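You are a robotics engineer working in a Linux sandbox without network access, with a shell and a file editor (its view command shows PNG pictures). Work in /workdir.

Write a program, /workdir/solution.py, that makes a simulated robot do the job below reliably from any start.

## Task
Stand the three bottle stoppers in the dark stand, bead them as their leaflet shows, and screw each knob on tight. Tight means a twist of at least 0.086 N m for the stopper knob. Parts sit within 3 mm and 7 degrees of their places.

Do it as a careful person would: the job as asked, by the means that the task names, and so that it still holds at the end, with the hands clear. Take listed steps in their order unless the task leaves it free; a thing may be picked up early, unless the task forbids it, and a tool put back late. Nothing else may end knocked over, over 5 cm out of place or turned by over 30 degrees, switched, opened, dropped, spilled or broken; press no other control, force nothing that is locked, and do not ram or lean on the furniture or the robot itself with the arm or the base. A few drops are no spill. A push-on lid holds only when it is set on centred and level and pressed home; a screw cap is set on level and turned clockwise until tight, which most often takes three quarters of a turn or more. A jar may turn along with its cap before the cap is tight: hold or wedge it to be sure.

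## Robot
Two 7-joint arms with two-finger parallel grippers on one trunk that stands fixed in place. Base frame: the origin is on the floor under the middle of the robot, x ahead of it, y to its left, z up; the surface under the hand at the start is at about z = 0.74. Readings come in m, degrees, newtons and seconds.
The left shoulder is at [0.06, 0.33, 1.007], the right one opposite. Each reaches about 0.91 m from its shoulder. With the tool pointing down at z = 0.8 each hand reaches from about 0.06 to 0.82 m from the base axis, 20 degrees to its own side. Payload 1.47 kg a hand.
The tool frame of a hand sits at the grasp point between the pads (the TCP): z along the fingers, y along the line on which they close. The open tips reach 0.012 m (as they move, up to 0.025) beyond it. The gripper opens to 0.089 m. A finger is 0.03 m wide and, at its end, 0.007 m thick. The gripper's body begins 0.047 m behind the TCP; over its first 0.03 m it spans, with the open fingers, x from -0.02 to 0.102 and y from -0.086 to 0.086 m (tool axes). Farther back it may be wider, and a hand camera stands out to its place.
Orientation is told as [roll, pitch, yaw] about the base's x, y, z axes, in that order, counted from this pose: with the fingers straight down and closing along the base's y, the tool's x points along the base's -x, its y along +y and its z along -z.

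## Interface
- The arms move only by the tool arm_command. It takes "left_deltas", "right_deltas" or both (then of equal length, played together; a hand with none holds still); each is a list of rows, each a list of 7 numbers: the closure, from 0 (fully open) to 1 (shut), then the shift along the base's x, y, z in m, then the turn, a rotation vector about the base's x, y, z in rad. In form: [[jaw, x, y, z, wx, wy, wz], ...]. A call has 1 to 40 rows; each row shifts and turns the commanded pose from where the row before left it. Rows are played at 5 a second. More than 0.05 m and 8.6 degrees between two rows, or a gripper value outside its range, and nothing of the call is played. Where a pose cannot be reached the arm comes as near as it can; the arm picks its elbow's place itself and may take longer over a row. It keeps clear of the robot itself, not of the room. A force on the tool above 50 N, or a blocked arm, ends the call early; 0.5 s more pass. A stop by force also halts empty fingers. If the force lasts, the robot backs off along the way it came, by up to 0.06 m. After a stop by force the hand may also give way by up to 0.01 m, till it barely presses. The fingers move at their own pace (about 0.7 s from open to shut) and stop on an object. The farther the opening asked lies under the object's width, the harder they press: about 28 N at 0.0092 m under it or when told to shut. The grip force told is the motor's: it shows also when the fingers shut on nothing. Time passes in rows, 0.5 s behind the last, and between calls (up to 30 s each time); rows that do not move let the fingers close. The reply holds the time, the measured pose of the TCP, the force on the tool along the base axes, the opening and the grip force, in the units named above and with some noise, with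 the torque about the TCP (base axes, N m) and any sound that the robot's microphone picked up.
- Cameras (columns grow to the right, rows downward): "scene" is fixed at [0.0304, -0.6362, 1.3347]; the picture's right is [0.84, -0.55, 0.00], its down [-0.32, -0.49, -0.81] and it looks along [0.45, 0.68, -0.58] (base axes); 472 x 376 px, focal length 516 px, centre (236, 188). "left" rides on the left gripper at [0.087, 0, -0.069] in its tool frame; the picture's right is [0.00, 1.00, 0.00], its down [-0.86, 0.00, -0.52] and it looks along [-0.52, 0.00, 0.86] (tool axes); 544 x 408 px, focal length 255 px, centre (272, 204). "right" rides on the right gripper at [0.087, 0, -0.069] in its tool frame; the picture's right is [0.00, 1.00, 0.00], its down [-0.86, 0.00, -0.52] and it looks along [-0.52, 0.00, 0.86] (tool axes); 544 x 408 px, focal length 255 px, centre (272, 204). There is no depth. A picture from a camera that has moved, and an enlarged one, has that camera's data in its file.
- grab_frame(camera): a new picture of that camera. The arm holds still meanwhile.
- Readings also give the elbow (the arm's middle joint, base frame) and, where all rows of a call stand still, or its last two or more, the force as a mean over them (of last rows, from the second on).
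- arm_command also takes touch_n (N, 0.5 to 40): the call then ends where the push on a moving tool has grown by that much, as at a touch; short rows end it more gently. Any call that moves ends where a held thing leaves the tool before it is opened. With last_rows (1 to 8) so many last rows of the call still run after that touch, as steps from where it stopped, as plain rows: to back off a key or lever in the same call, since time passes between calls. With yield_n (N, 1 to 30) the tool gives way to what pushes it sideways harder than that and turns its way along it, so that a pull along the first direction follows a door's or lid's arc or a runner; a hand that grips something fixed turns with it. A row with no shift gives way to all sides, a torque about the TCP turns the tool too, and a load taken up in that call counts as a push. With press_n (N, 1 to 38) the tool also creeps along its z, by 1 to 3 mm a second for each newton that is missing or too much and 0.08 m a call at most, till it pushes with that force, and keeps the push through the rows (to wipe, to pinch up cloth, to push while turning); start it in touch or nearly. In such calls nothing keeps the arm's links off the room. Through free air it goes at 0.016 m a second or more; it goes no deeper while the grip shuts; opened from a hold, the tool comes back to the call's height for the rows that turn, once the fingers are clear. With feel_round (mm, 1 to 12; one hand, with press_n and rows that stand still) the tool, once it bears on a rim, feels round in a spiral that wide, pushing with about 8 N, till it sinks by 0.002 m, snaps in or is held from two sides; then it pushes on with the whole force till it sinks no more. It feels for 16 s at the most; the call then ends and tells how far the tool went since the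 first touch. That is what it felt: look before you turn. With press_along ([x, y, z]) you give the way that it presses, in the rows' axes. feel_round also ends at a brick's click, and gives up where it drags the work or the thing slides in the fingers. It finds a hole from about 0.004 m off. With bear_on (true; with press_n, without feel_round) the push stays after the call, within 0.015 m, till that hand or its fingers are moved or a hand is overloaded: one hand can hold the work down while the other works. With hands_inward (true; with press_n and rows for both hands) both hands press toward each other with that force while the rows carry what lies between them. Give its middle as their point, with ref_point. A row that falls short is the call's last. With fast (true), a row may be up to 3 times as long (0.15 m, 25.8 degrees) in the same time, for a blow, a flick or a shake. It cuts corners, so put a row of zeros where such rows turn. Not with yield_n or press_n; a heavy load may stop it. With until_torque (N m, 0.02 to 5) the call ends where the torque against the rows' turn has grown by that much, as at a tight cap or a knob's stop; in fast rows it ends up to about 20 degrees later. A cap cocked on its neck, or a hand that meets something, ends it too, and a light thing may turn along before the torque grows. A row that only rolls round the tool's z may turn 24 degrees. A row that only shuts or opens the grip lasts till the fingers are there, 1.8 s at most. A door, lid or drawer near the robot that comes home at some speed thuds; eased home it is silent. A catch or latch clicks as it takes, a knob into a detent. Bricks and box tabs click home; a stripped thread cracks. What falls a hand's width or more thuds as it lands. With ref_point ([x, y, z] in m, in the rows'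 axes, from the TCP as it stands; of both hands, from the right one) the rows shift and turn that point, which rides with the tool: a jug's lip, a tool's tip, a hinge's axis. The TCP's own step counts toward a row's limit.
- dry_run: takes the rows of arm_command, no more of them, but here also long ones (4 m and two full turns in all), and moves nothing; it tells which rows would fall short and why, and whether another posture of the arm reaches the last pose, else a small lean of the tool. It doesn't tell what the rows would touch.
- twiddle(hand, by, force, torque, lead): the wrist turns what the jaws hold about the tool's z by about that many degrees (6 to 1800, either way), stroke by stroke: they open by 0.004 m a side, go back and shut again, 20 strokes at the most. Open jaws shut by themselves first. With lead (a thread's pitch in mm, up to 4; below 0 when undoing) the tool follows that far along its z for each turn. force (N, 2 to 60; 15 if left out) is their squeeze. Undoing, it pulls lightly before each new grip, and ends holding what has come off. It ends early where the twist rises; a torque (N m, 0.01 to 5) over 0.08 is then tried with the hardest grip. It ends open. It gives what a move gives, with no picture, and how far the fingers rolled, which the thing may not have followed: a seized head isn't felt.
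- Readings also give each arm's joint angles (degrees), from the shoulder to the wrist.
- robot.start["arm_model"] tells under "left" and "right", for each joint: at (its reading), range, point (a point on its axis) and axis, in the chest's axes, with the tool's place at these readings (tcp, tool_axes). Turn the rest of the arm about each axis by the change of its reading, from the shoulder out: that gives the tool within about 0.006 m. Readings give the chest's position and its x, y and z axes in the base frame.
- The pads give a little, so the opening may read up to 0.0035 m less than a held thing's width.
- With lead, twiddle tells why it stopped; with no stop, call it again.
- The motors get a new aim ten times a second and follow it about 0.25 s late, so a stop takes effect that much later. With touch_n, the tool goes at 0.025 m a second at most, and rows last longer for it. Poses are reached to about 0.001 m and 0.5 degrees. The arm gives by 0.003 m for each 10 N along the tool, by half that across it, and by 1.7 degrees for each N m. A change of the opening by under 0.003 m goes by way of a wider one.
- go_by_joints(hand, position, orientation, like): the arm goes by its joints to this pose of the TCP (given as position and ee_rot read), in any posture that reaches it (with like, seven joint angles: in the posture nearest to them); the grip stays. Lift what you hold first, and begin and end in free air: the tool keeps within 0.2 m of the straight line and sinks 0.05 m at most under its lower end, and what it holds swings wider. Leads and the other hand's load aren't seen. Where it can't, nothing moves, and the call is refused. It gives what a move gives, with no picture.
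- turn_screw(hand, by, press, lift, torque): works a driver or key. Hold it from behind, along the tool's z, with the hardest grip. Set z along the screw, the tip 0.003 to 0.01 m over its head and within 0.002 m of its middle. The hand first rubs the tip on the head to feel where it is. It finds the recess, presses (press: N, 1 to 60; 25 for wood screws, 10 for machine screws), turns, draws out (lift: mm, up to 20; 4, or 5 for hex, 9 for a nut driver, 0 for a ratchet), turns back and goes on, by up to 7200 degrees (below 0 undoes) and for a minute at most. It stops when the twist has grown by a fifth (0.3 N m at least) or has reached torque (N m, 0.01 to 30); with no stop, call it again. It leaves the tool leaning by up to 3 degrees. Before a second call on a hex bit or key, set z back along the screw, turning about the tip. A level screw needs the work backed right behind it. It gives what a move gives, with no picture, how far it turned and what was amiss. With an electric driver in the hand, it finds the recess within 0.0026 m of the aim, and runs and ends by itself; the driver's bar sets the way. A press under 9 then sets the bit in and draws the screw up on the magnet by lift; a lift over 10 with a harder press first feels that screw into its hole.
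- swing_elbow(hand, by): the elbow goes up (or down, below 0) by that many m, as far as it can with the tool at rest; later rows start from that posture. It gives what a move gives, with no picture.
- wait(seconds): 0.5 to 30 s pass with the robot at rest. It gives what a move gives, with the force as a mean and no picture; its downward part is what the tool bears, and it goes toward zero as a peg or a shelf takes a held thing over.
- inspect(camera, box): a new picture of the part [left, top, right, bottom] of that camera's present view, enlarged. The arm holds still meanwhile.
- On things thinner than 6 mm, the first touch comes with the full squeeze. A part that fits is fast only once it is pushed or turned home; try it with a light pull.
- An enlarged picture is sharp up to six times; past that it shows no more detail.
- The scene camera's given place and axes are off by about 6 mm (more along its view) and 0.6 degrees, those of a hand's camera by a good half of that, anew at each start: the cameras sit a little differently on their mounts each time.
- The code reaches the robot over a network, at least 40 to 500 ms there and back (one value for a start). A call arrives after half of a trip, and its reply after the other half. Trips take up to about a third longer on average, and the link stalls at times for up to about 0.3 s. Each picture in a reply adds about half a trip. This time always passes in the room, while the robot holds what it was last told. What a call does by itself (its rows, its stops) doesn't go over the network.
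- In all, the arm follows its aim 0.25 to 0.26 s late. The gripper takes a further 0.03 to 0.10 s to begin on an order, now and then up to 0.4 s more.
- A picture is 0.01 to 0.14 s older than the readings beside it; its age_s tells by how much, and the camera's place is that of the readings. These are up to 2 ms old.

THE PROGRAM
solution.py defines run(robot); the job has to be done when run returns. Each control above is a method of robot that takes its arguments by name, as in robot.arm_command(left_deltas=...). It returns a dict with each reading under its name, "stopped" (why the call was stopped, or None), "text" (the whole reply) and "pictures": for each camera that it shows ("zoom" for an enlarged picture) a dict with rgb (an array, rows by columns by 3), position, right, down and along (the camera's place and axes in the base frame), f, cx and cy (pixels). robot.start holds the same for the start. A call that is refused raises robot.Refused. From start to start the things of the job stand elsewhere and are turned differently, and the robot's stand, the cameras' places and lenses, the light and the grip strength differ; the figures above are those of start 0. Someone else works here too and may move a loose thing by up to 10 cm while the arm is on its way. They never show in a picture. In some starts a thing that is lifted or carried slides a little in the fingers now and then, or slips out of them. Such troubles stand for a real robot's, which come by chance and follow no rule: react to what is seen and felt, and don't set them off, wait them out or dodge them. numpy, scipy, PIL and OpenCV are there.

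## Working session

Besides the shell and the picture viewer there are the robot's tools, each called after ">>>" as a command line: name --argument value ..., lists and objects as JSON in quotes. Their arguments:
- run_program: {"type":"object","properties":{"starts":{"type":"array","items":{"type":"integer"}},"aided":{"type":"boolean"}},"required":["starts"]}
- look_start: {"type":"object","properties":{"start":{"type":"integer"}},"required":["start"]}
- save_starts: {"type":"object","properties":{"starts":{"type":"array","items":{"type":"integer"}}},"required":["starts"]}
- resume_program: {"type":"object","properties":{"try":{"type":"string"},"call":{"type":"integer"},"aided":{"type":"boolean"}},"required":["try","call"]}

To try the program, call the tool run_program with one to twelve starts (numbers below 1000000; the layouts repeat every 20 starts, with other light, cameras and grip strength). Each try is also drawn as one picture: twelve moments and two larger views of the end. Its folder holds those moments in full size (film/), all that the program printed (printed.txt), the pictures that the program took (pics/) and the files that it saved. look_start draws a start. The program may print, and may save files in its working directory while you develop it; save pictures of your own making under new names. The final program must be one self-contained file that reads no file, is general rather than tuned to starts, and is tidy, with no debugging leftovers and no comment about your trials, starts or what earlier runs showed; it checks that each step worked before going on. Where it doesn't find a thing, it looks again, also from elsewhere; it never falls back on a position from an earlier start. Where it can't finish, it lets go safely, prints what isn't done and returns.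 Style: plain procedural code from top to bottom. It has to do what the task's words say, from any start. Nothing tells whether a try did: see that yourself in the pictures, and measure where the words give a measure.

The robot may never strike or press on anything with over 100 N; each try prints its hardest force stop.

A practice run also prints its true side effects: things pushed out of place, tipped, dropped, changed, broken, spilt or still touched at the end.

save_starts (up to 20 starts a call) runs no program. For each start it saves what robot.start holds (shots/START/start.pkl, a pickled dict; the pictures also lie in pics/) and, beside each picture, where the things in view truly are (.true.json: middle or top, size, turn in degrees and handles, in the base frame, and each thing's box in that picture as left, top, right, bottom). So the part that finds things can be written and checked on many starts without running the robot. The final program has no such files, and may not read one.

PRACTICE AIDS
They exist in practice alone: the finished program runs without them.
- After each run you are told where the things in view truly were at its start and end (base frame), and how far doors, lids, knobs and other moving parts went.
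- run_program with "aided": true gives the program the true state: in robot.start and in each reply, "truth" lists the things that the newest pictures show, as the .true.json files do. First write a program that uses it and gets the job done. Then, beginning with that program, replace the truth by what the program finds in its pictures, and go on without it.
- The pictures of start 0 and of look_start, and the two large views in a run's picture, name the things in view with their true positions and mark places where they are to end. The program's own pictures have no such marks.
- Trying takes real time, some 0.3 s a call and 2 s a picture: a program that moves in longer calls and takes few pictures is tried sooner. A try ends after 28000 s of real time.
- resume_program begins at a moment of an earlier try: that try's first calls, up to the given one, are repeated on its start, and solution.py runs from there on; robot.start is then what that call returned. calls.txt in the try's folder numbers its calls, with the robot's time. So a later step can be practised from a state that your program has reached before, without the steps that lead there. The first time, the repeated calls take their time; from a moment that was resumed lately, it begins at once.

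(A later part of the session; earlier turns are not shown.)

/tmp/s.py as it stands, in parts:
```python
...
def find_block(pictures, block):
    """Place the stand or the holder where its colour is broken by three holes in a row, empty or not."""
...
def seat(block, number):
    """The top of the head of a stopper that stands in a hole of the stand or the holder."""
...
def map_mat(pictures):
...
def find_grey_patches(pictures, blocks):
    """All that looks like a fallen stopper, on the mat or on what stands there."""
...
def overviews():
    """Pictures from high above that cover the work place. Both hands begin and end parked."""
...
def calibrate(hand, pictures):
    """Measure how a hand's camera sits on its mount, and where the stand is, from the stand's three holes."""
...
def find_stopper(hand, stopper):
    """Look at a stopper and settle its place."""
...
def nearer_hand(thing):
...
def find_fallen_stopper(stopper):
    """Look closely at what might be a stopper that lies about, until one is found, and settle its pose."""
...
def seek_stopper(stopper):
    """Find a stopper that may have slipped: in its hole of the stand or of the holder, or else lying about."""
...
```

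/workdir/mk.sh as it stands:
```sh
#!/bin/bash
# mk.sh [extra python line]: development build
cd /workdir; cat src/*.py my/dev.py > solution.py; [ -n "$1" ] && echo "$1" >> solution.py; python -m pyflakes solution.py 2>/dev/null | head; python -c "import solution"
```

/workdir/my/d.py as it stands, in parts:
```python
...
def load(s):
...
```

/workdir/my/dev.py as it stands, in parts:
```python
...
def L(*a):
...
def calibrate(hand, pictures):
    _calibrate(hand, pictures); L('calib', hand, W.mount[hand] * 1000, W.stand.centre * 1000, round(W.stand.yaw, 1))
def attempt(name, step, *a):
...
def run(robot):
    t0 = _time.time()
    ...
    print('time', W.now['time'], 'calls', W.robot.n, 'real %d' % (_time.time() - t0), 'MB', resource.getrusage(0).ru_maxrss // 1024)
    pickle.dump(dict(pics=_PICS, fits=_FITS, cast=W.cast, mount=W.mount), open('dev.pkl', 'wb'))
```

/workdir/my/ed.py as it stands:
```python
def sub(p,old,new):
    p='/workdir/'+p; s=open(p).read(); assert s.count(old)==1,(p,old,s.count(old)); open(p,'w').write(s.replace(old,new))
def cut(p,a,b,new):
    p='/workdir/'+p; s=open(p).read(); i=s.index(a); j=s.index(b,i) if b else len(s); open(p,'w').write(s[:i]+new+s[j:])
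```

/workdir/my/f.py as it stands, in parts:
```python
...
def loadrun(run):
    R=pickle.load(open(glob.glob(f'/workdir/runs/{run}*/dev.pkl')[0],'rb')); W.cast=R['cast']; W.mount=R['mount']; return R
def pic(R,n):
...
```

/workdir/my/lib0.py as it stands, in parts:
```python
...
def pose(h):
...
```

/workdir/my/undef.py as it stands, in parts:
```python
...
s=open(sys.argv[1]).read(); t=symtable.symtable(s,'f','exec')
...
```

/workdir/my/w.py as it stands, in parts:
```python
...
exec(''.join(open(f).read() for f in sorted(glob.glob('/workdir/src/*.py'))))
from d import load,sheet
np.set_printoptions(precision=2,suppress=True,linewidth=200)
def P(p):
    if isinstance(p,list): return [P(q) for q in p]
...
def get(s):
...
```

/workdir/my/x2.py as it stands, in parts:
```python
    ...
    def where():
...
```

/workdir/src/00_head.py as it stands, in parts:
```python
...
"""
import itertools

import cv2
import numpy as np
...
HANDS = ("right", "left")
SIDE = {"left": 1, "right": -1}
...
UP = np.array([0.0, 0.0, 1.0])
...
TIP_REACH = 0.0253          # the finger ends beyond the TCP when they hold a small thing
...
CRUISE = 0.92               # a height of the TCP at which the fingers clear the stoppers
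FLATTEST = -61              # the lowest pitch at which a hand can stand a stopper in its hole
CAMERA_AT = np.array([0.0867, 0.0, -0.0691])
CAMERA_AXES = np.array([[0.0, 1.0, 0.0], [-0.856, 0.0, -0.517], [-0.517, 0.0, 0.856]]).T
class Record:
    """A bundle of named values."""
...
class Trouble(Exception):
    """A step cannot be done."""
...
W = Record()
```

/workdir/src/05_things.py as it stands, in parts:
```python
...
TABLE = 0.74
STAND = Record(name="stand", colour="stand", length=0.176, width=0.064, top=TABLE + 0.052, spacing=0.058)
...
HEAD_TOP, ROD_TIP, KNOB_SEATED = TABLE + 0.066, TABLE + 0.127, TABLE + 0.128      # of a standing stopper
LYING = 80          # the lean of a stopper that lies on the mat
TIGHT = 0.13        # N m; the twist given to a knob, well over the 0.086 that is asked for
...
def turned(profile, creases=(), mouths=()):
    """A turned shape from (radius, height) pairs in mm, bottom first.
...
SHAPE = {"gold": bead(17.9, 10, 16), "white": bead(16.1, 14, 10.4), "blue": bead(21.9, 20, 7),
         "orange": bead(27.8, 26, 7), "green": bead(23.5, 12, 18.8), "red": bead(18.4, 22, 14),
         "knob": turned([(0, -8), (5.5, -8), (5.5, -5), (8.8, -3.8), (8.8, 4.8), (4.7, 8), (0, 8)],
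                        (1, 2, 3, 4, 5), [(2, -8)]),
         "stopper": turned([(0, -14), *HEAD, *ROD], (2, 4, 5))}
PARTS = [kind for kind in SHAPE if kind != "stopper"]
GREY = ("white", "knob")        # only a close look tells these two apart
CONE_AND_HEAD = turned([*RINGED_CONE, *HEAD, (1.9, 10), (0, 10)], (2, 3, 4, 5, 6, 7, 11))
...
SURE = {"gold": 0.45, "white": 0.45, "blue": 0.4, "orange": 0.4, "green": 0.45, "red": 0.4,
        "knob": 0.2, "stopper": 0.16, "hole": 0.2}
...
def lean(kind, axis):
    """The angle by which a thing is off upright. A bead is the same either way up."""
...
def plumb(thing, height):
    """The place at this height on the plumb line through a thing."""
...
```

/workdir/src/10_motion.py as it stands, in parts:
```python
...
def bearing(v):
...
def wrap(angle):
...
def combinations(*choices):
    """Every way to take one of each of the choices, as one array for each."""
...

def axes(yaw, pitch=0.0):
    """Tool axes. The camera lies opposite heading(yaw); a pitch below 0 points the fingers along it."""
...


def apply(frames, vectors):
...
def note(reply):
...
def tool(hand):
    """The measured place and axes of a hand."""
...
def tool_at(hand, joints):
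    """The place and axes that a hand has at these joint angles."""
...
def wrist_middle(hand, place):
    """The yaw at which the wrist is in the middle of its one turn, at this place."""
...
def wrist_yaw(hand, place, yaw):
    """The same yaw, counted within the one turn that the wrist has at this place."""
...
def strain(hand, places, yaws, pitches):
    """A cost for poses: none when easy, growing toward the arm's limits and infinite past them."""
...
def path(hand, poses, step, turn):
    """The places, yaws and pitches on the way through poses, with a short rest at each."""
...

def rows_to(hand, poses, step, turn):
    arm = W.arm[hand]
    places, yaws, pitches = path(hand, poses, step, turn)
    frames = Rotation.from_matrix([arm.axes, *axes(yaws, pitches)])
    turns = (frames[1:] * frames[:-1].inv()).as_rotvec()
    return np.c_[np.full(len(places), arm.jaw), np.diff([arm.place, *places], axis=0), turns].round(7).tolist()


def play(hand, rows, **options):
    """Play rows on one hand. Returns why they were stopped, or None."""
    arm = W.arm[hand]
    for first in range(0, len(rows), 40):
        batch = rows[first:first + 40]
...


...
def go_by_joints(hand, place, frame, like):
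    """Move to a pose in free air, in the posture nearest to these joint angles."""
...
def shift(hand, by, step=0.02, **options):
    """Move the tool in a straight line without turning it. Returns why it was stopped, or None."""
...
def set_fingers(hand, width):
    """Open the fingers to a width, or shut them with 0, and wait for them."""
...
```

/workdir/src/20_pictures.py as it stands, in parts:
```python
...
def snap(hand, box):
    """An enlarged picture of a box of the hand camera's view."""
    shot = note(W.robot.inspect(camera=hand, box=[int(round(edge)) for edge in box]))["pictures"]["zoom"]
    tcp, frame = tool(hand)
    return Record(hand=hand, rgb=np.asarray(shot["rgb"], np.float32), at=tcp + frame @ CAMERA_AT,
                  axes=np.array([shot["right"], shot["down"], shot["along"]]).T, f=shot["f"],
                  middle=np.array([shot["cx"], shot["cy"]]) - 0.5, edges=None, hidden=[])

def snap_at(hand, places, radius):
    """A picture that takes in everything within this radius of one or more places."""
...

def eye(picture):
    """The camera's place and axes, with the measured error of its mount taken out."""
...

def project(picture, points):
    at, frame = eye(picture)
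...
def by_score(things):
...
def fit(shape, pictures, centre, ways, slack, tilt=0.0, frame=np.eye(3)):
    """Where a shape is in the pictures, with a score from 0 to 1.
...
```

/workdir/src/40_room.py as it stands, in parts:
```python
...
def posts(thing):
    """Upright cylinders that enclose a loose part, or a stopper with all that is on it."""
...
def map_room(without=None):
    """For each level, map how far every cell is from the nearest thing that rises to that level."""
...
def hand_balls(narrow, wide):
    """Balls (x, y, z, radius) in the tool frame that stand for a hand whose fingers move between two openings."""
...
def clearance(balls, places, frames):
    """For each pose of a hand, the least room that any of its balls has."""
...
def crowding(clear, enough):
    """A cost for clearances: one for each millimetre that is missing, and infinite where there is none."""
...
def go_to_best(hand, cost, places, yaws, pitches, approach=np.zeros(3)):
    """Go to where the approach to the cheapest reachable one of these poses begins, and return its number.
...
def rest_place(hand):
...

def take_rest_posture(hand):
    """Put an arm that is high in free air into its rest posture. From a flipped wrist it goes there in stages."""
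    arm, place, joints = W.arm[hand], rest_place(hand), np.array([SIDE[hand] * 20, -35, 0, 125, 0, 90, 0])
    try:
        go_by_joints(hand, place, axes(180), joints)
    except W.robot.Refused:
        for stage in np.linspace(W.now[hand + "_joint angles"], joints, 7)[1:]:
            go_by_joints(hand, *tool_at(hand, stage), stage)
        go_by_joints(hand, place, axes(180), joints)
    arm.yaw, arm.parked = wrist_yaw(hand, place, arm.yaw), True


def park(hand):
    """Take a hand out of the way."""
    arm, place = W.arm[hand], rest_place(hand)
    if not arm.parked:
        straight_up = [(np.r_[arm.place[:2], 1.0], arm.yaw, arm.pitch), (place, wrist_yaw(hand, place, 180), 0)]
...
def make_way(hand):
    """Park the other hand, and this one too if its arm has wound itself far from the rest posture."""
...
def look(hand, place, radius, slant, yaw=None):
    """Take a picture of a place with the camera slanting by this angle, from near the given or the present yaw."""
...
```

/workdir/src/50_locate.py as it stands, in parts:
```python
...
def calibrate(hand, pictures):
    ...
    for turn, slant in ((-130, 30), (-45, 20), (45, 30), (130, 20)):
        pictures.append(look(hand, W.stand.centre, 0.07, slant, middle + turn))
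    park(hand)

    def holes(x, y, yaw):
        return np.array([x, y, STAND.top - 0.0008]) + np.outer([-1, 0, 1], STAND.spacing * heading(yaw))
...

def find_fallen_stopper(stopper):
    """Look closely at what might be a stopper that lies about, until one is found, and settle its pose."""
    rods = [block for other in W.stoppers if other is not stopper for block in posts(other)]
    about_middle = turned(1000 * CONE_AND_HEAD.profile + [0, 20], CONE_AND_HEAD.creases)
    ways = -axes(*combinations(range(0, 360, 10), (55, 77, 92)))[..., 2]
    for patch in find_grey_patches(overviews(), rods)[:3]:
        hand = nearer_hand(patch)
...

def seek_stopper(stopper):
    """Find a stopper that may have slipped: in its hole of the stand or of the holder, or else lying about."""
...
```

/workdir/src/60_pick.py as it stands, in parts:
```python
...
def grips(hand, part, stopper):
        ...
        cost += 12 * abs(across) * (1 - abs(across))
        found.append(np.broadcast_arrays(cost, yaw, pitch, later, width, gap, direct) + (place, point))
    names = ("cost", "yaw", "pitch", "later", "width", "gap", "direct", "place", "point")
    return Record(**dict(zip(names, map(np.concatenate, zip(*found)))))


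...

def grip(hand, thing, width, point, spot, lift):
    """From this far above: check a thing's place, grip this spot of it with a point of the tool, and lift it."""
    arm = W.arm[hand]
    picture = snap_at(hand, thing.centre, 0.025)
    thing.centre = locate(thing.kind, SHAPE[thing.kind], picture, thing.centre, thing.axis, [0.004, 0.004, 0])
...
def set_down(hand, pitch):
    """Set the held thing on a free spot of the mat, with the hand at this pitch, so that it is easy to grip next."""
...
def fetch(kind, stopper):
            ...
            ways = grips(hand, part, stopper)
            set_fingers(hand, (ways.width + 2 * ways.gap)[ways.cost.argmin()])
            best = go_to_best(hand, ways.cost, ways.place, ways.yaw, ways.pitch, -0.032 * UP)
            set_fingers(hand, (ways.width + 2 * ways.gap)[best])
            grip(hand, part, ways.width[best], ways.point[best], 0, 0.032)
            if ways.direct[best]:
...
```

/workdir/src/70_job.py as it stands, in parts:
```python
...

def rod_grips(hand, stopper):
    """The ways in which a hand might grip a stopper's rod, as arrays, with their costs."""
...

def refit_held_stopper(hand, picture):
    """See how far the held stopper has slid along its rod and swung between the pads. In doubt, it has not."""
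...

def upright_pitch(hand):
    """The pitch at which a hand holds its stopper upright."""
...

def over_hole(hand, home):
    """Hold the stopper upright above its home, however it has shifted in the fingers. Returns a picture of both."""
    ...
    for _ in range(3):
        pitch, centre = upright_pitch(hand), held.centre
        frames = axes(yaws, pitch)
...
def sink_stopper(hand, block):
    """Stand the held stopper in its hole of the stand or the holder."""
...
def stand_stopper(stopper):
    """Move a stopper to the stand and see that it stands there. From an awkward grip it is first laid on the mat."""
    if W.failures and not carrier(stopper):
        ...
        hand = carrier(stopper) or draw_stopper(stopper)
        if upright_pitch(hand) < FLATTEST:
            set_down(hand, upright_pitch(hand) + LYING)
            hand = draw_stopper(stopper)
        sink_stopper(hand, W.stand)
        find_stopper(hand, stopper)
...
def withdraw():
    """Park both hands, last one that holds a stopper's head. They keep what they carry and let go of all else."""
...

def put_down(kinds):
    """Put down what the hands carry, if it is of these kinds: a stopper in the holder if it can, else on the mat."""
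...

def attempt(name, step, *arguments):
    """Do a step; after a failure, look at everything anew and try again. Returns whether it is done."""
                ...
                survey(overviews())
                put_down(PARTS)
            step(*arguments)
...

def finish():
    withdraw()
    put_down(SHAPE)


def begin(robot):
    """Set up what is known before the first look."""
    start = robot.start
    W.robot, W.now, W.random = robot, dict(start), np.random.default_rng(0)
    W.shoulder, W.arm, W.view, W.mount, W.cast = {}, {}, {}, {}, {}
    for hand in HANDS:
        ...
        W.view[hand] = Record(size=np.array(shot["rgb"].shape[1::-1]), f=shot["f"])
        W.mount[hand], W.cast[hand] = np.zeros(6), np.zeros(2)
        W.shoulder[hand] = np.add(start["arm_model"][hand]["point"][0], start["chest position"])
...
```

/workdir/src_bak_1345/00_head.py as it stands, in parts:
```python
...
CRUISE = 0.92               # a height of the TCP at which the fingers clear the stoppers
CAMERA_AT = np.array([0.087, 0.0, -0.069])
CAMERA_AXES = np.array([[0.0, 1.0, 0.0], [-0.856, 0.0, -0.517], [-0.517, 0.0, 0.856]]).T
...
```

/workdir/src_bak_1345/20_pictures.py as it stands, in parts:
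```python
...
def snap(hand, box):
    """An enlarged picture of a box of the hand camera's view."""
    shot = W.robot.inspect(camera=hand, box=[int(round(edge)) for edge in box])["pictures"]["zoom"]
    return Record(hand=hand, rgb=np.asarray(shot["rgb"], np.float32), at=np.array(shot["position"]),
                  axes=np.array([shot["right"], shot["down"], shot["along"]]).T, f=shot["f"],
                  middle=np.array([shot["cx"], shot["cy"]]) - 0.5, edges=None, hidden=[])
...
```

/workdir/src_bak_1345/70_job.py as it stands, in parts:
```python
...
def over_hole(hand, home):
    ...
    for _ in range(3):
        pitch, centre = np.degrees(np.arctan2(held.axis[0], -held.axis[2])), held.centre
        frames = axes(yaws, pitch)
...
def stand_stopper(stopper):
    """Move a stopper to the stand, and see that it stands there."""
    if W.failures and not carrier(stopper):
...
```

```bash
cd /workdir/my && cat > e1.py <<'EOF'
from ed import *
# camera offset
sub('src/20_pictures.py','''    shot = note(W.robot.inspect(camera=hand, box=[int(round(edge)) for edge in box]))["pictures"]["zoom"]
    tcp, frame = tool(hand)
    return Record(hand=hand, rgb=np.asarray(shot["rgb"], np.float32), at=tcp + frame @ CAMERA_AT,
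''','''    shot = W.robot.inspect(camera=hand, box=[int(round(edge)) for edge in box])["pictures"]["zoom"]
    return Record(hand=hand, rgb=np.asarray(shot["rgb"], np.float32), at=np.array(shot["position"]), tcp=tool(hand)[0],
''')
sub('src/00_head.py','np.array([0.0867, 0.0, -0.0691])','np.array([0.087, 0.0, -0.069])')
cut('src/20_pictures.py','def eye(','def project(','''def measure_offset(hand, pictures):
    """Find the constant shift of a camera's given places against the readings of its hand."""
    terms = np.concatenate([np.c_[np.eye(3), picture.axes] for picture in pictures])
    spans = np.concatenate([picture.at - picture.tcp for picture in pictures])
    W.offset[hand] = np.linalg.lstsq(terms, spans, rcond=None)[0][:3]


def eye(picture):
    """The camera's place and axes, with its measured errors taken out."""
    mount, at = W.mount[picture.hand], picture.at - W.offset[picture.hand]
    return at + picture.axes @ mount[:3], picture.axes @ Rotation.from_rotvec(mount[3:]).as_matrix()


''')
sub('src/50_locate.py','''middle + turn))
    park(hand)
''','''middle + turn))
    park(hand)
    measure_offset(hand, pictures)
''')
sub('src/70_job.py','W.shoulder, W.arm, W.view, W.mount, W.cast = {}, {}, {}, {}, {}','W.shoulder, W.arm, W.view, W.offset, W.mount, W.cast = {}, {}, {}, {}, {}, {}')
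sub('src/70_job.py','W.mount[hand], W.cast[hand] = np.zeros(6), np.zeros(2)','W.offset[hand], W.mount[hand], W.cast[hand] = np.zeros(3), np.zeros(6), np.zeros(2)')
# rows from any pose
cut('src/10_motion.py','def rows_to(','def play(','''def rows_to(hand, poses, step, turn):
    """The rows that lead a hand through poses, none of them over this step and this turn."""
    arm = W.arm[hand]
    places, yaws, pitches = path(hand, poses, step, turn)
    frames = Rotation.from_matrix([arm.axes, *axes(yaws, pitches)])
    turns = frames[1:] * frames[:-1].inv()
    parts = 1 + (np.degrees(turns.magnitude()) / (turn + 0.1)).astype(int)
    moves = np.repeat(np.c_[np.diff([arm.place, *places], axis=0), turns.as_rotvec()] / parts[:, None], parts, axis=0)
    return np.c_[np.full(len(moves), arm.jaw), moves].round(7).tolist()


''')
sub('src/00_head.py','import itertools\n','import itertools\nfrom contextlib import suppress\n')
cut('src/40_room.py','def take_rest_posture(','def park(','''def take_rest_posture(hand):
    """Put an arm that is high in free air into its rest posture; if need be in stages, a flipped wrist first."""
    arm, place, joints = W.arm[hand], rest_place(hand), np.array([SIDE[hand] * 20, -35, 0, 125, 0, 90, 0])
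    try:
        go_by_joints(hand, place, axes(180), joints)
    except W.robot.Refused:
        now = W.now[hand + "_joint angles"]
        unflipped = [*now[:4], np.clip(wrap(now[4] + 180 * (now[5] < 0)), -150, 150), abs(now[5]), 0]
        for stage in [*np.linspace(now, unflipped, 6 + W.failures)[1:], *np.linspace(unflipped, joints, 5)[1:]]:
            with suppress(W.robot.Refused):
                go_by_joints(hand, *tool_at(hand, stage), stage)
        go_by_joints(hand, place, axes(180), joints)
    arm.yaw, arm.parked = wrist_yaw(hand, place, arm.yaw), True


''')
# fallen stoppers
cut('src/50_locate.py','def find_fallen_stopper(','def seek_stopper(','''def examine_fallen(stopper, near):
    """Look closely for a stopper that lies near a thing, and settle its pose. Returns whether it is there."""
    hand = nearer_hand(near)
    make_way(hand)
    yaw = wrist_middle(hand, near.centre)
    pictures = [look(hand, near.centre, 0.07, slant, yaw + turn) for turn, slant in ((-110, 30), (0, 15), (110, 30))]
    shape = turned(1000 * CONE_AND_HEAD.profile + [0, 20], CONE_AND_HEAD.creases)
    ways = -axes(*combinations(range(0, 360, 10), (55, 77, 92)))[..., 2]
    found = [fit(shape, pictures, plumb(near, TABLE + height), ways, 0.02, 3) for height in (0.022, 0.055)]
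    seen = by_score(fit(shape, pictures, pose.centre, [pose.axis], 0.004, 4) for pose in found)[0]
    if seen.score < 0.4 * SURE["stopper"]:
        return False
    stopper.centre, stopper.axis = seen.centre + 0.02 * seen.axis, seen.axis
    spine = stopper.centre + np.outer(np.linspace(-0.06, 0.06, 25), stopper.axis)
    W.things = [thing for thing in W.things
                if thing.kind not in GREY or cdist([thing.centre[:2]], spine[:, :2]).min() > 0.011]
    return True


''')
sub('src/50_locate.py','''    find_fallen_stopper(stopper)
''','''    rods = [block for other in W.stoppers if other is not stopper for block in posts(other)]
    if not any(examine_fallen(stopper, patch) for patch in find_grey_patches(overviews(), rods)[:5]):
        raise Trouble("the stopper is nowhere to be seen")
''')
sub('src/10_motion.py','''def axes(''','''def columns(names, rows):
    """A record of arrays with these names, each joined from the rows' arrays."""
    return Record(**dict(zip(names.split(), map(np.concatenate, zip(*rows)))))


def axes(''')
sub('src/60_pick.py','''        found.append(np.broadcast_arrays(cost, yaw, pitch, later, width, gap, direct) + (place, point))
    names = ("cost", "yaw", "pitch", "later", "width", "gap", "direct", "place", "point")
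    return Record(**dict(zip(names, map(np.concatenate, zip(*found)))))
''','''        found.append((*np.broadcast_arrays(cost, yaw, pitch, later, width, gap, direct), place, point))
    return columns("cost yaw pitch later width gap direct place point", found)
''')
sub('src/60_pick.py','snap_at(hand, thing.centre, 0.025)','snap_at(hand, [thing.centre, thing.centre + spot], 0.025)')
cut('src/70_job.py','def rod_grips(','def refit_held_stopper(','''def stopper_grips(hand, stopper):
    """The ways in which a hand might grip a stopper, as arrays, with their costs.

    It is gripped by the rod. A lying one whose rod has no room can be pinched between the faces of its head.
    """
    tipped, course, rod = lean("stopper", stopper.axis), bearing(stopper.axis), (0.031, 0.041, 0.051)
    families = [(0.0038, range(0, 360, 10), (0, 10, 20), rod, [0.01])]
    if tipped >= 7:
        families = [(0.0038, [course], tipped - np.arange(20, 111, 5), rod, (0.01, 0.0045))]
    if tipped >= 65:
        families.append((0.013, (course - 90, course + 90), range(-20, 31, 10), [-0.0095], [-0.0072]))
    map_room(stopper)
    found = []
    for (width, *choices), gap in itertools.product(families, (0.005, 0.0026)):
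        yaw, pitch, along, deep, aside = combinations(*choices, (0, -0.008, 0.008))
        frames, spot, point = axes(yaw, pitch), np.outer(along, stopper.axis), np.c_[aside, 0 * aside, TIP_REACH - deep]
        place = stopper.centre + spot - apply(frames, point)
        cost = crowding(clearance(hand_balls(0, width + 2 * gap), place, frames), 0.01) + 0.011 / gap
        cost += strain(hand, place + 0.085 * UP, yaw, pitch) + 400 * (along + np.abs(aside) - deep)
        cost += np.where(along > 0, 0.2 * np.abs(pitch - tipped) + 6 * (tipped - pitch > FLATTEST), 27 + 0.1 * np.abs(pitch))
        later = pitch + (LYING - tipped) * (along > 0)
        found.append((*np.broadcast_arrays(cost, yaw, pitch, later, width, gap), place, spot, point))
    return columns("cost yaw pitch later width gap place spot point", found)


def can_stand(held):
    """Whether what a hand holds is a stopper, gripped so that it can be stood in a hole."""
    return held.thing.kind == "stopper" and lean("stopper", -held.axis) < FLATTEST


def draw_stopper(stopper):
    """Take up a stopper, and return the hand that has it. From an awkward grip it is first laid in the open."""
    for _ in range(3):
        ends = (seat(W.stand, stopper.number), stopper.centre)
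        hand = min(HANDS, key=lambda hand: stopper_grips(hand, stopper).cost.min() + 2 * W.arm[hand].parked
                   + W.failures * W.random.uniform() + 10 * cdist(ends, [W.shoulder[hand]]).max())
        make_way(hand)
        find_stopper(hand, stopper)
        ways = stopper_grips(hand, stopper)
        best = hover(hand, ways, 0.055)
        grip(hand, stopper, ways.width[best], ways.point[best], ways.spot[best], 0.055)
        shift(hand, 0.025 * UP, 0.01)
        if can_stand(W.arm[hand].held):
            return hand
        set_down(hand, ways.later[best])
        examine_fallen(stopper, Record(centre=stopper.centre - 0.02 * stopper.axis))
    raise Trouble("its rod cannot be gripped")


''')
sub('src/00_head.py','FLATTEST = -61              # the lowest pitch at which a hand can stand a stopper in its hole','FLATTEST = 61               # how far the fingers may lean while they stand a stopper in its hole')
sub('src/05_things.py','LYING = 80 ','LYING = 78 ')
sub('src/50_locate.py','(55, 77, 92)','(55, LYING, 92)')
sub('src/60_pick.py','''def grip(hand''','''def hover(hand, ways, height):
    """Go this far above the best of these grips with the fingers opened for it, and return its number."""
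    openings = ways.width + 2 * ways.gap
    set_fingers(hand, openings[ways.cost.argmin()])
    best = go_to_best(hand, ways.cost, ways.place, ways.yaw, ways.pitch, -height * UP)
    set_fingers(hand, openings[best])
    return best


def grip(hand''')
sub('src/60_pick.py','''            set_fingers(hand, (ways.width + 2 * ways.gap)[ways.cost.argmin()])
            best = go_to_best(hand, ways.cost, ways.place, ways.yaw, ways.pitch, -0.032 * UP)
            set_fingers(hand, (ways.width + 2 * ways.gap)[best])
''','''            best = hover(hand, ways, 0.032)
''')
cut('src/70_job.py','def upright_pitch(','def over_hole(','')
sub('src/70_job.py','upright_pitch(hand), held.centre','np.degrees(np.arctan2(held.axis[0], -held.axis[2])), held.centre')
sub('src/70_job.py','''    """Move a stopper to the stand and see that it stands there. From an awkward grip it is first laid on the mat."""''','''    """Move a stopper to the stand, and see that it stands there."""''')
sub('src/70_job.py','''        if upright_pitch(hand) < FLATTEST:
            set_down(hand, upright_pitch(hand) + LYING)
            hand = draw_stopper(stopper)
''','')
cut('src/70_job.py','def put_down(','def attempt(','''def put_down():
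    """Put on the mat what the hands carry, but for a stopper that can be stood in a hole."""
    for hand, arm in W.arm.items():
        if arm.held and not can_stand(arm.held):
            set_down(hand, arm.held.pitch)
            park(hand)


''')
sub('src/70_job.py','put_down(PARTS)','put_down()')
sub('src/70_job.py','''def finish():
    withdraw()
    put_down(SHAPE)
''','''def finish():
    """Empty both hands safely and take them out of the way."""
    withdraw()
    put_down()
    for hand, arm in W.arm.items():
        if arm.held:
            sink_stopper(hand, W.holder)
            park(hand)
''')
sub('my/dev.py',"L('calib', hand,","L('calib', hand, W.offset[hand] * 1000,")
sub('my/dev.py',"cast=W.cast, mount=W.mount)","cast=W.cast, mount=W.mount, offset=W.offset)")
sub('my/f.py',"W.mount=R['mount']; return R","W.mount=R['mount']; W.offset=R.get('offset',{h:np.zeros(3) for h in HANDS}); return R")
sub('my/w.py',"from d import load,sheet\n","from d import load,sheet\nW.offset={h:np.zeros(3) for h in HANDS}\n")
EOF
python e1.py && cd .. && cat src/*.py > /tmp/s.py && awk 'length>120' /tmp/s.py; python my/undef.py /tmp/s.py | grep -v unused | head
cd my; cat > n18.py <<'EOF'
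from f import *
import w as _w, json, os
W.shoulder={'left':np.array([0.06,0.33,1.007]),'right':np.array([0.06,-0.33,1.007])}
r=sys.argv[1]; R=loadrun(r); js=sorted(glob.glob(f'../runs/{r}/pics/*_zoom.json'),key=lambda p:int(os.path.basename(p).split('_')[0]))
def P2(n):
    p=pic(R,n); p.at=np.array(json.load(open(js[n]))['position']); p.tcp=p.tool[0]; return p
ps=[P2(i) for i in range(16)]; W.mount={h:np.zeros(6) for h in HANDS}; W.stand=Record(**vars(STAND),yaw=90)
map_mat(ps[:8]); find_block(ps[:8],W.stand); it=iter(ps[8:16]); _w.look=lambda *a: next(it); _w.park=_w.make_way=lambda h: None
for h in HANDS: calibrate(h,ps[:8]); print(r,h,W.offset[h]*1000,W.stand.centre*1000)
for k,f in enumerate(R['fits']):
    if f['who']=='find_fallen_stopper':
        it=iter([P2(n) for n in f['pics']]); s=Record(); W.things=[]; t=time.process_time(); sc=[]
        _w.fit=lambda *a: (x:=fit(*a),sc.append(round(float(x.score),2)))[0]
        ok=examine_fallen(s,Record(centre=f['centre0'])); tr=[np.array(t['centre']) for t in R['pics'][f['pics'][1]]['truth'] if 'bottle' in t['name']]
        print(r,k,'old %.2f'%f['score'],ok,sc,min((s.centre-x for x in tr),key=np.linalg.norm)*1000 if ok else '','%.0fs'%(time.process_time()-t),flush=True)
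EOF
nproc; for s in 160 161 162 163 165 167; do OMP_NUM_THREADS=1 OPENBLAS_NUM_THREADS=1 timeout 560 python n18.py 038_start$s > /tmp/o$s.txt 2>&1 & done; wait; cat /tmp/o16?.txt
```

```text
        cost += np.where(along > 0, 0.2 * np.abs(pitch - tipped) + 6 * (tipped - pitch > FLATTEST), 27 + 0.1 * np.abs(pitch))
2
038_start160 right [-0.57  0.05  0.24] [390.57 -24.31 792.  ]
038_start160 left [-1.11  0.84  0.29] [390.48 -24.39 792.  ]
038_start160 33 old 0.11 True [0.12, 0.03, 0.12, 0.02] [ 0.34 -1.03  0.22] 20s
038_start161 right [-0.64  0.11 -0.4 ] [404.94 -42.73 792.  ]
038_start161 left [-1.44  1.18  0.08] [404.9  -42.69 792.  ]
038_start161 60 old 0.16 True [0.15, 0.02, 0.15, 0.02] [ 0.61 -0.04 -0.04] 19s
038_start161 64 old 0.12 True [0.12, 0.0, 0.12, 0.0] [ 0.63 -0.08  0.27] 18s
038_start161 68 old 0.17 True [0.18, 0.02, 0.18, 0.02] [ 0.45 -0.16 -0.84] 19s
038_start161 72 old 0.14 True [0.14, 0.03, 0.13, 0.03] [ 0.64 -0.05 -0.02] 17s
038_start162 right [ 0.36  0.28 -1.19] [499.51  49.06 792.  ]
038_start162 left [1.29 0.53 0.46] [499.59  48.94 792.  ]
038_start162 33 old 0.14 True [0.15, 0.01, 0.15, 0.02] [-0.14  0.68 -0.2 ] 20s
038_start162 38 old 0.13 True [0.14, 0.0, 0.13, 0.0] [-0.36  0.69 -0.36] 17s
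038_start162 53 old 0.13 True [0.14, 0.02, 0.14, 0.02] [-0.06  0.84  0.16] 17s
038_start162 68 old 0.16 True [0.16, 0.01, 0.16, 0.02] [0.14 0.15 0.9 ] 17s
038_start162 73 old 0.14 True [0.14, 0.01, 0.13, 0.01] [-0.82  0.68  0.72] 16s
038_start163 right [ 0.54  0.18 -1.25] [413.88   0.14 792.  ]
038_start163 left [1.33 0.36 0.69] [413.95  -0.09 792.  ]
038_start163 35 old 0.22 True [0.03, 0.24, 0.03, 0.24] [0.78 0.07 0.69] 20s
038_start163 50 old 0.22 True [0.03, 0.22, 0.03, 0.22] [0.84 0.1  0.62] 17s
038_start163 65 old 0.19 True [0.18, 0.02, 0.18, 0.02] [ 0.24 -0.26  0.54] 18s
038_start163 70 old 0.18 True [0.19, -0.0, 0.19, -0.0] [ 0.18 -0.1   0.14] 16s
038_start165 right [ 0.34  0.36 -0.45] [459.26 -56.67 792.  ]
038_start165 left [1.3  1.26 0.66] [459.47 -56.83 792.  ]
038_start165 34 old 0.14 True [0.15, 0.02, 0.15, 0.02] [-0.16  0.47  0.27] 19s
038_start165 38 old 0.12 True [0.14, 0.05, 0.14, 0.06] [-0.17  0.4   0.33] 18s
038_start165 42 old 0.15 True [0.14, 0.03, 0.14, 0.03] [-0.04  0.58  0.41] 18s
038_start165 46 old 0.05 True [0.07, 0.02, 0.07, 0.02] [-0.18  0.56 -0.62] 17s
038_start165 47 old 0.03 False [0.04, 0.01, 0.04, 0.01]  16s
038_start165 48 old 0.06 False [0.05, -0.01, 0.06, -0.01]  14s
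038_start167 right [-0.02 -0.49 -0.13] [372.4   15.59 792.  ]
038_start167 left [-0.87 -0.78  0.23] [372.37  15.42 792.  ]
038_start167 32 old 0.03 False [0.02, 0.01, 0.03, 0.01]  20s
038_start167 33 old 0.02 False [0.02, -0.01, 0.04, -0.01]  17s
038_start167 34 old 0.01 False [0.02, -0.01, 0.03, -0.01]  17s
038_start167 37 old 0.00 False [0.0, -0.01, 0.01, -0.01]  16s
038_start167 38 old 0.12 True [0.13, -0.02, 0.13, -0.02] [ 0.7   0.25 -1.17] 17s
038_start167 53 old 0.15 True [0.15, 0.06, 0.15, 0.15] [0.93 0.43 0.08] 14s
038_start167 68 old 0.05 True [0.16, 0.04, 0.16, 0.04] [ 0.81 -1.15  0.36] 15s
038_start167 69 old 0.02 False [0.03, -0.01, 0.03, -0.01]  18s
038_start167 70 old 0.03 False [0.01, -0.01, 0.03, -0.01]  17s
038_start167 73 old 0.05 True [0.18, 0.01, 0.18, 0.01] [ 0.54 -1.18 -0.32] 17s
038_start167 74 old 0.02 False [0.03, -0.0, 0.03, -0.0]  17s
038_start167 75 old 0.02 False [0.02, -0.0, 0.02, -0.0]  17s
038_start167 78 old 0.13 True [0.14, 0.0, 0.14, 0.02] [ 0.73 -1.1   0.47] 18s
```

```bash
cd /workdir/my && cat > e1.py <<'EOF'
from ed import *
sub('src/50_locate.py','''    found = [fit(shape, pictures, plumb(near, TABLE + height), ways, 0.02, 3) for height in (0.022, 0.055)]
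    seen = by_score(fit(shape, pictures, pose.centre, [pose.axis], 0.004, 4) for pose in found)[0]
''','''    seen = by_score(fit(shape, pictures, plumb(near, TABLE + height), ways, 0.02, 3) for height in (0.022, 0.055))[0]
''')
sub('src/20_pictures.py','np.c_[np.eye(3), picture.axes]','np.c_[np.eye(3, 2), picture.axes]')
sub('src/20_pictures.py','W.offset[hand] = np.linalg.lstsq(terms, spans, rcond=None)[0][:3]','W.offset[hand][:2] = np.linalg.lstsq(terms, spans, rcond=None)[0][:2]')
sub('src/20_pictures.py','the constant shift of','the constant level shift of')
sub('src/70_job.py','''        cost += np.where(along > 0, 0.2 * np.abs(pitch - tipped) + 6 * (tipped - pitch > FLATTEST), 27 + 0.1 * np.abs(pitch))
''','''        on_the_rod = 0.2 * np.abs(tipped - pitch) + 6 * (tipped - pitch > FLATTEST)
        cost += np.where(along > 0, on_the_rod, 34 + 0.1 * np.abs(pitch))
''')
EOF
python e1.py; cat > inj3.py <<'EOF'
def _run(robot):
    begin(robot); W.failures = 0; rng = np.random.default_rng(int(W.now['left_position'][0] * 1e4))
    for hand in reversed(HANDS): take_rest_posture(hand)
    global go_by_joints
    g0 = go_by_joints; seen = []
    def go_by_joints(hand, *a):
        g0(hand, *a); seen.append(tool(hand)[0])
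    for n in range(40):
        hand = HANDS[n % 2]; place = np.array([rng.uniform(0.38, 0.5), SIDE[hand] * rng.uniform(0.0, 0.2), 0.9]); arm = W.arm[hand]
        yaw = wrist_middle(hand, place) + rng.uniform(-35, 35); turn = rng.choice([-1, 1]) * rng.uniform(30, 90)
        try:
            play(hand, rows_to(hand, [(place + 0.06 * UP, yaw, 0), (place + 0.02 * UP, yaw, 72), (place + 0.06 * UP, yaw + turn, 72)], 0.04, 8))
        except W.robot.Refused as e: L('refused', e)
        for W.failures in range(4):
            seen.clear()
            try:
                play(hand, rows_to(hand, [(np.r_[arm.place[:2], max(arm.place[2], 1.0)], arm.yaw, arm.pitch), (rest_place(hand), wrist_yaw(hand, rest_place(hand), 180), 0)], 0.04, 8))
                J = np.round(W.now[hand + '_joint angles']).astype(int); take_rest_posture(hand)
                L('ok', n, hand, W.failures, J, len(seen), 'lo', np.min(seen, 0) * 1000, 'hi', np.max(seen, 0) * 1000, np.round(W.now[hand + '_joint angles']).astype(int)); break
            except (Trouble, W.robot.Refused) as e: L('FAIL', n, hand, e)
EOF
cd .. && ./mk.sh "$(cat my/inj3.py)"
```

```text
(no output)
```

>>> run_program --starts '[4,7]' --aided true

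```text
start 4: the program ran to its end; ended at 612 s after 132 calls; force stops 0; side effects: none; picture: runs/039_start4/film.png
truly, at the start (base frame, m): dark stopper stand middle [0.38, 0.034, 0.766], turned 91.0 degrees; bottle stopper middle [0.495, 0.115, 0.807], turned -87.0 degrees; gold disc bead middle [0.416, 0.218, 0.754], turned -172.0 degrees; blue ball bead middle [0.525, -0.094, 0.75], turned -122.0 degrees; gold disc bead middle [0.256, 0.246, 0.745], turned 83.0 degrees; white ball bead middle [0.467, -0.123, 0.756], turned -48.0 degrees; bottle stopper middle [0.497, 0.063, 0.807], turned -87.0 degrees; white ball bead middle [0.221, -0.105, 0.747], turned 175.0 degrees; orange ball bead middle [0.568, -0.211, 0.753], turned -84.0 degrees; white ball bead middle [0.436, 0.182, 0.756], turned 56.0 degrees; bottle stopper middle [0.5, 0.011, 0.807], turned -87.0 degrees; green ring bead middle [0.308, 0.027, 0.746], turned 43.0 degrees; gold disc bead middle [0.257, 0.032, 0.745], turned 158.0 degrees; red barrel bead middle [0.235, -0.064, 0.751], turned 56.0 degrees; gold disc bead middle [0.413, -0.103, 0.754], turned 97.0 degrees; stopper knob middle [0.293, -0.022, 0.748], turned 153.0 degrees
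truly, at the end (base frame, m): dark stopper stand middle [0.38, 0.034, 0.766], turned 91.0 degrees; bottle stopper middle [0.495, 0.115, 0.807], turned -87.0 degrees; gold disc bead middle [0.416, 0.218, 0.754], turned -172.0 degrees; blue ball bead middle [0.525, -0.094, 0.75], turned -122.0 degrees; gold disc bead middle [0.256, 0.246, 0.745], turned 83.0 degrees; white ball bead middle [0.467, -0.123, 0.756], turned -48.0 degrees; bottle stopper middle [0.497, 0.063, 0.807], turned -87.0 degrees; white ball bead middle [0.221, -0.105, 0.747], turned 175.0 degrees; orange ball bead middle [0.568, -0.211, 0.753], turned -84.0 degrees; white ball bead middle [0.436, 0.182, 0.756], turned 56.0 degrees; bottle stopper middle [0.5, 0.011, 0.807], turned -87.0 degrees; green ring bead middle [0.308, 0.027, 0.746], turned 43.0 degrees; gold disc bead middle [0.257, 0.032, 0.745], turned 158.0 degrees; red barrel bead middle [0.235, -0.064, 0.751], turned 56.0 degrees; gold disc bead middle [0.413, -0.103, 0.754], turned 97.0 degrees; stopper knob middle [0.293, -0.022, 0.748], turned 153.0 degrees
time 611.5 calls 131 real 579 MB 131

start 7: the program ran to its end; ended at 608 s after 132 calls; force stops 0; side effects: none; picture: runs/039_start7/film.png
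truly, at the start (base frame, m): dark stopper stand middle [0.372, 0.016, 0.766], turned 3.0 degrees; bottle stopper middle [0.593, 0.071, 0.807], turned -89.0 degrees; gold disc bead middle [0.468, 0.167, 0.754], turned -88.0 degrees; blue ball bead middle [0.275, -0.162, 0.75], turned 65.0 degrees; gold disc bead middle [0.296, 0.219, 0.745], turned 130.0 degrees; white ball bead middle [0.374, -0.149, 0.756], turned -107.0 degrees; bottle stopper middle [0.593, 0.019, 0.807], turned -89.0 degrees; white ball bead middle [0.405, 0.134, 0.756], turned -168.0 degrees; orange ball bead middle [0.377, -0.073, 0.753], turned -143.0 degrees; white ball bead middle [0.278, 0.179, 0.747], turned 49.0 degrees; bottle stopper middle [0.594, -0.033, 0.807], turned -89.0 degrees; green ring bead middle [0.534, -0.087, 0.746], turned 31.0 degrees; gold disc bead middle [0.602, 0.172, 0.745], turned 51.0 degrees; red barrel bead middle [0.414, -0.261, 0.751], turned 91.0 degrees; gold disc bead middle [0.527, -0.272, 0.745], turned 29.0 degrees; stopper knob middle [0.589, -0.161, 0.748], turned -168.0 degrees
truly, at the end (base frame, m): dark stopper stand middle [0.372, 0.016, 0.766], turned 3.0 degrees; bottle stopper middle [0.593, 0.071, 0.807], turned -89.0 degrees; gold disc bead middle [0.468, 0.167, 0.754], turned -88.0 degrees; blue ball bead middle [0.275, -0.162, 0.75], turned 65.0 degrees; gold disc bead middle [0.296, 0.219, 0.745], turned 130.0 degrees; white ball bead middle [0.374, -0.149, 0.756], turned -107.0 degrees; bottle stopper middle [0.593, 0.019, 0.807], turned -89.0 degrees; white ball bead middle [0.405, 0.134, 0.756], turned -168.0 degrees; orange ball bead middle [0.377, -0.073, 0.753], turned -143.0 degrees; white ball bead middle [0.278, 0.179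, 0.747], turned 49.0 degrees; bottle stopper middle [0.594, -0.033, 0.807], turned -89.0 degrees; green ring bead middle [0.534, -0.087, 0.746], turned 31.0 degrees; gold disc bead middle [0.602, 0.172, 0.745], turned 51.0 degrees; red barrel bead middle [0.414, -0.261, 0.751], turned 91.0 degrees; gold disc bead middle [0.527, -0.272, 0.745], turned 29.0 degrees; stopper knob middle [0.589, -0.161, 0.748], turned -168.0 degrees
time 608.0 calls 131 real 581 MB 131
```

```bash
cd /workdir; grep -c FAIL runs/039_*/log.txt; grep -h -A1 REFUSED runs/039_*/log.txt | cut -c1-170; cut -c1-70 runs/039_start4/log.txt | head -12; tail -12 runs/038_start160/calls.txt; awk '$2>368 && $2<384' runs/038_start161/calls.txt;  awk '$2>153 && $2<168' runs/038_start165/calls.txt
```

```text
runs/039_start4/log.txt:0
runs/039_start7/log.txt:0
 421.3   REFUSED go_by_joints {'hand': 'left', 'position': [0.33, 0.42, 1.1], 'orientation': [0.0, 0.0, 180.0], 'like': [20, -35, 0, 125, 0, 90, 0]} it found no way there
 437.4 ok 27 left 0 [-175   18  168  116 -175  -67  154] 10 lo [329.5 229.5 941.3] hi [ 620.2  463.4 1305.7] [  6 -39 -16 127 -10  91  -6]
--
 292.0   REFUSED go_by_joints {'hand': 'left', 'position': [0.33, 0.42, 1.1], 'orientation': [0.0, 0.0, 180.0], 'like': [20, -35, 0, 125, 0, 90, 0]} it found no way there
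 307.4 ok 19 left 0 [ -99   38  121  107  148  -95 -154] 10 lo [330.5 207.6 969.1] hi [ 652.6  478.8 1365.6] [  5 -39 -15 127  -9  91  -7]
  21.0 ok 0 right 0 [ 79 -75 -38 121 -43 121  41] 1 lo [ 329.9 -420.7 
  38.5 ok 1 left 0 [ -54   -9   30  104 -175  -84  156] 1 lo [ 330.1  
  55.9 ok 2 right 0 [  80  -38  -58  107  148  -95 -154] 1 lo [ 329.9 
  66.6 ok 3 left 0 [ 34 -48 -31 126 -22  96  10] 1 lo [ 329.7  420.2 1
  83.2 ok 4 right 0 [  82  -39  -60  106  148  -95 -154] 1 lo [ 330.3 
  97.0 ok 5 left 0 [  81  -39  -58  107  148  -95 -154] 1 lo [ 329.9  
 109.8 ok 6 right 0 [ 10 -40 -18 127 -12  91  -4] 1 lo [ 330.2 -419.9 
 123.5 ok 7 left 0 [111 -94 -25 117 -51 147  67] 1 lo [ 329.6  419.7 1
 138.2 ok 8 right 0 [120 -98 -20 114 -51 154  75] 1 lo [ 329.9 -420.6 
 153.7 ok 9 left 0 [ -54   -9   31  103 -175  -85  156] 1 lo [ 330.3  
 169.7 ok 10 right 0 [  80  -39  -58  107  148  -94 -154] 1 lo [ 330. 
 179.3   stop run {} l short z 1.0770 F [-0.6, -0.1, -0.8]
177 262.5 s dry_run
178 262.6 s dry_run
179 262.8 s dry_run
180 262.9 s dry_run
181 263.0 s dry_run
182 263.1 s dry_run
183 263.3 s dry_run
184 263.4 s dry_run
185 263.5 s dry_run
186 267.3 s arm_command
187 268.8 s go_by_joints
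188 270.3 s go_by_joints
248 368.3 s arm_command
249 370.3 s arm_command
250 371.8 s arm_command
251 373.8 s arm_command
252 375.2 s arm_command
253 375.4 s dry_run
254 378.1 s arm_command
255 378.9 s go_by_joints
256 380.9 s arm_command
257 381.1 s inspect
258 383.5 s arm_command
259 383.6 s inspect
71 154.0 s arm_command
72 155.8 s arm_command
73 156.3 s inspect
74 157.0 s inspect
75 159.6 s arm_command
76 161.5 s arm_command
77 162.1 s dry_run
78 165.8 s arm_command
79 167.0 s go_by_joints
```

```bash
cd /workdir/my && cat > n19.py <<'EOF'
from w import *
import pickle,re
W.robot=Record(start=pickle.load(open(sorted(glob.glob('../shots/*/start.pkl'))[0],'rb')))
C=[('left',[63.7,37.9,-121.7,107.1,-148.7,-94.4,118.6])]
for f in glob.glob('../runs/039*/log.txt'):
    for l in open(f):
        m=re.search(r'ok \d+ (\w+) \d \[(.*?)\]',l)
        if m: C.append((m[1],list(map(float,m[2].split()))))
C=[c for c in C if c[1][5]<0]; print(len(C))
for name in ('keep','tall'):
    lo=[];hi=[]
    for hand,now in C:
        j=[SIDE[hand]*20,-35,0,125,0,90,0]; u=[*now[:4],np.clip(wrap(now[4]+180*(now[5]<0)),-150,150),abs(now[5]),0]
        if name=='tall': u[1],u[3]=0,90
        P=np.array([tool_at(hand,s)[0] for s in [*np.linspace(now,u,20),*np.linspace(u,j,20)]])*[1,SIDE[hand],1]; lo.append(P.min(0)); hi.append(P.max(0))
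    print(name,np.min(lo,0),np.max(hi,0))
EOF
python n19.py
```

```text
47
keep [0.33 0.2  0.93] [0.66 0.74 1.38]
tall [0.33 0.1  1.02] [0.69 0.84 1.41]
```

```bash
cd /workdir/my && cat > e1.py <<'EOF'
from ed import *
cut('src/40_room.py','def take_rest_posture(','def park(','''def take_rest_posture(hand):
    """Put an arm that is high in free air into its rest posture. A flipped wrist is first turned over in stages."""
    arm, place, joints = W.arm[hand], rest_place(hand), np.array([SIDE[hand] * 20, -35, 0, 125, 0, 90, 0])
    now = W.now[hand + "_joint angles"]
    raised = [now[0], 0, now[2], 90, np.clip(wrap(now[4] + 180 * (now[5] < 0)), -150, 150), abs(now[5]), 0]
    for stage in [*np.linspace(now, raised, 6 + W.failures)[1:], *np.linspace(raised, joints, 5)[1:]]:
        with suppress(W.robot.Refused):
            go_by_joints(hand, place, axes(180), joints)
            arm.yaw, arm.parked = wrist_yaw(hand, place, arm.yaw), True
            return
        with suppress(W.robot.Refused):
            go_by_joints(hand, *tool_at(hand, stage), stage)
    raise Trouble("the arm finds no way into its rest posture")


''')
EOF
python e1.py; cat > inj4.py <<'EOF'
ONLY = ['finding', 'standing']
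_stand0 = stand_stopper
def stand_stopper(stopper):
    W.failures = max(W.failures, 1)
    return _stand0(stopper)
EOF
cd .. && ./mk.sh "$(cat my/inj4.py)"
```

```text
(no output)
```

>>> resume_program --try "038_start165" --call 79 --aided true

```text
start 165: the program ran to its end; ended at 167 s after 0 calls; force stops 0; side effects: none; picture: runs/040_start165/film.png
truly, at the start (base frame, m): dark stopper stand middle [0.459, -0.057, 0.766], turned -93.0 degrees; bottle stopper middle [0.553, -0.018, 0.807], turned -69.0 degrees; gold disc bead middle [0.315, 0.024, 0.745], turned -62.0 degrees; blue ball bead middle [0.577, -0.215, 0.75], turned -142.0 degrees; gold disc bead middle [0.35, 0.163, 0.754], turned -74.0 degrees; white ball bead middle [0.277, -0.332, 0.747], turned 134.0 degrees; bottle stopper middle [0.572, -0.067, 0.807], turned -69.0 degrees; white ball bead middle [0.635, 0.054, 0.747], turned -179.0 degrees; orange ball bead middle [0.362, -0.016, 0.753], turned -130.0 degrees; white ball bead middle [0.5, 0.231, 0.747], turned -25.0 degrees; bottle stopper middle [0.591, -0.115, 0.807], turned -69.0 degrees; green ring bead middle [0.431, -0.267, 0.755], turned 11.0 degrees; gold disc bead middle [0.358, -0.117, 0.745], turned -134.0 degrees; red barrel bead middle [0.277, -0.214, 0.751], turned -43.0 degrees; gold disc bead middle [0.26, -0.147, 0.745], turned 176.0 degrees; stopper knob middle [0.332, -0.304, 0.748], turned 52.0 degrees
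truly, at the end (base frame, m): dark stopper stand middle [0.456, -0.056, 0.766], turned -91.0 degrees; bottle stopper middle [0.532, -0.072, 0.755], turned -156.0 degrees; gold disc bead middle [0.315, 0.024, 0.745], turned -62.0 degrees; blue ball bead middle [0.577, -0.215, 0.75], turned -142.0 degrees; gold disc bead middle [0.35, 0.163, 0.754], turned -74.0 degrees; white ball bead middle [0.277, -0.332, 0.747], turned 134.0 degrees; bottle stopper middle [0.573, -0.067, 0.807], turned -70.0 degrees; white ball bead middle [0.635, 0.054, 0.747], turned -179.0 degrees; orange ball bead middle [0.362, -0.016, 0.753], turned -130.0 degrees; white ball bead middle [0.5, 0.231, 0.747], turned -25.0 degrees; bottle stopper middle [0.591, -0.115, 0.807], turned -70.0 degrees; green ring bead middle [0.431, -0.267, 0.755], turned 11.0 degrees; gold disc bead middle [0.358, -0.117, 0.745], turned -134.0 degrees; red barrel bead middle [0.277, -0.214, 0.751], turned -43.0 degrees; gold disc bead middle [0.26, -0.147, 0.745], turned 176.0 degrees; stopper knob middle [0.332, -0.304, 0.748], turned 52.0 degrees
Traceback (most recent call last):
  File "solution.py", line 1727, in run
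    try: _run(_Robot(robot))
         ~~~~^^^^^^^^^^^^^^^
  File "solution.py", line 1642, in run
    begin(robot)
    ~~~~~^^^^^^^
  File "solution.py", line 1629, in begin
    shot = start["pictures"][hand]
           ~~~~~~~~~~~~~~~~~^^^^^^
KeyError: 'right'

time 167.0 calls 0 real 0 MB 93
```

```bash
cd /workdir && cat >> my/inj4.py <<'EOF'
_begin0 = begin
def begin(robot):
    s = dict(robot.start); s['pictures'] = {h: robot.grab_frame(camera=h)['pictures'][h] for h in HANDS}
    if 'arm_model' not in s: s['arm_model'] = ARM_MODEL
    robot.start = s; _begin0(robot)
EOF
python - <<'EOF' >> my/inj4.py
import pickle,glob
print('ARM_MODEL =',pickle.load(open(sorted(glob.glob('shots/*/start.pkl'))[0],'rb'))['arm_model'])
EOF
./mk.sh "$(cat my/inj4.py)"
```

```text
(no output)
```

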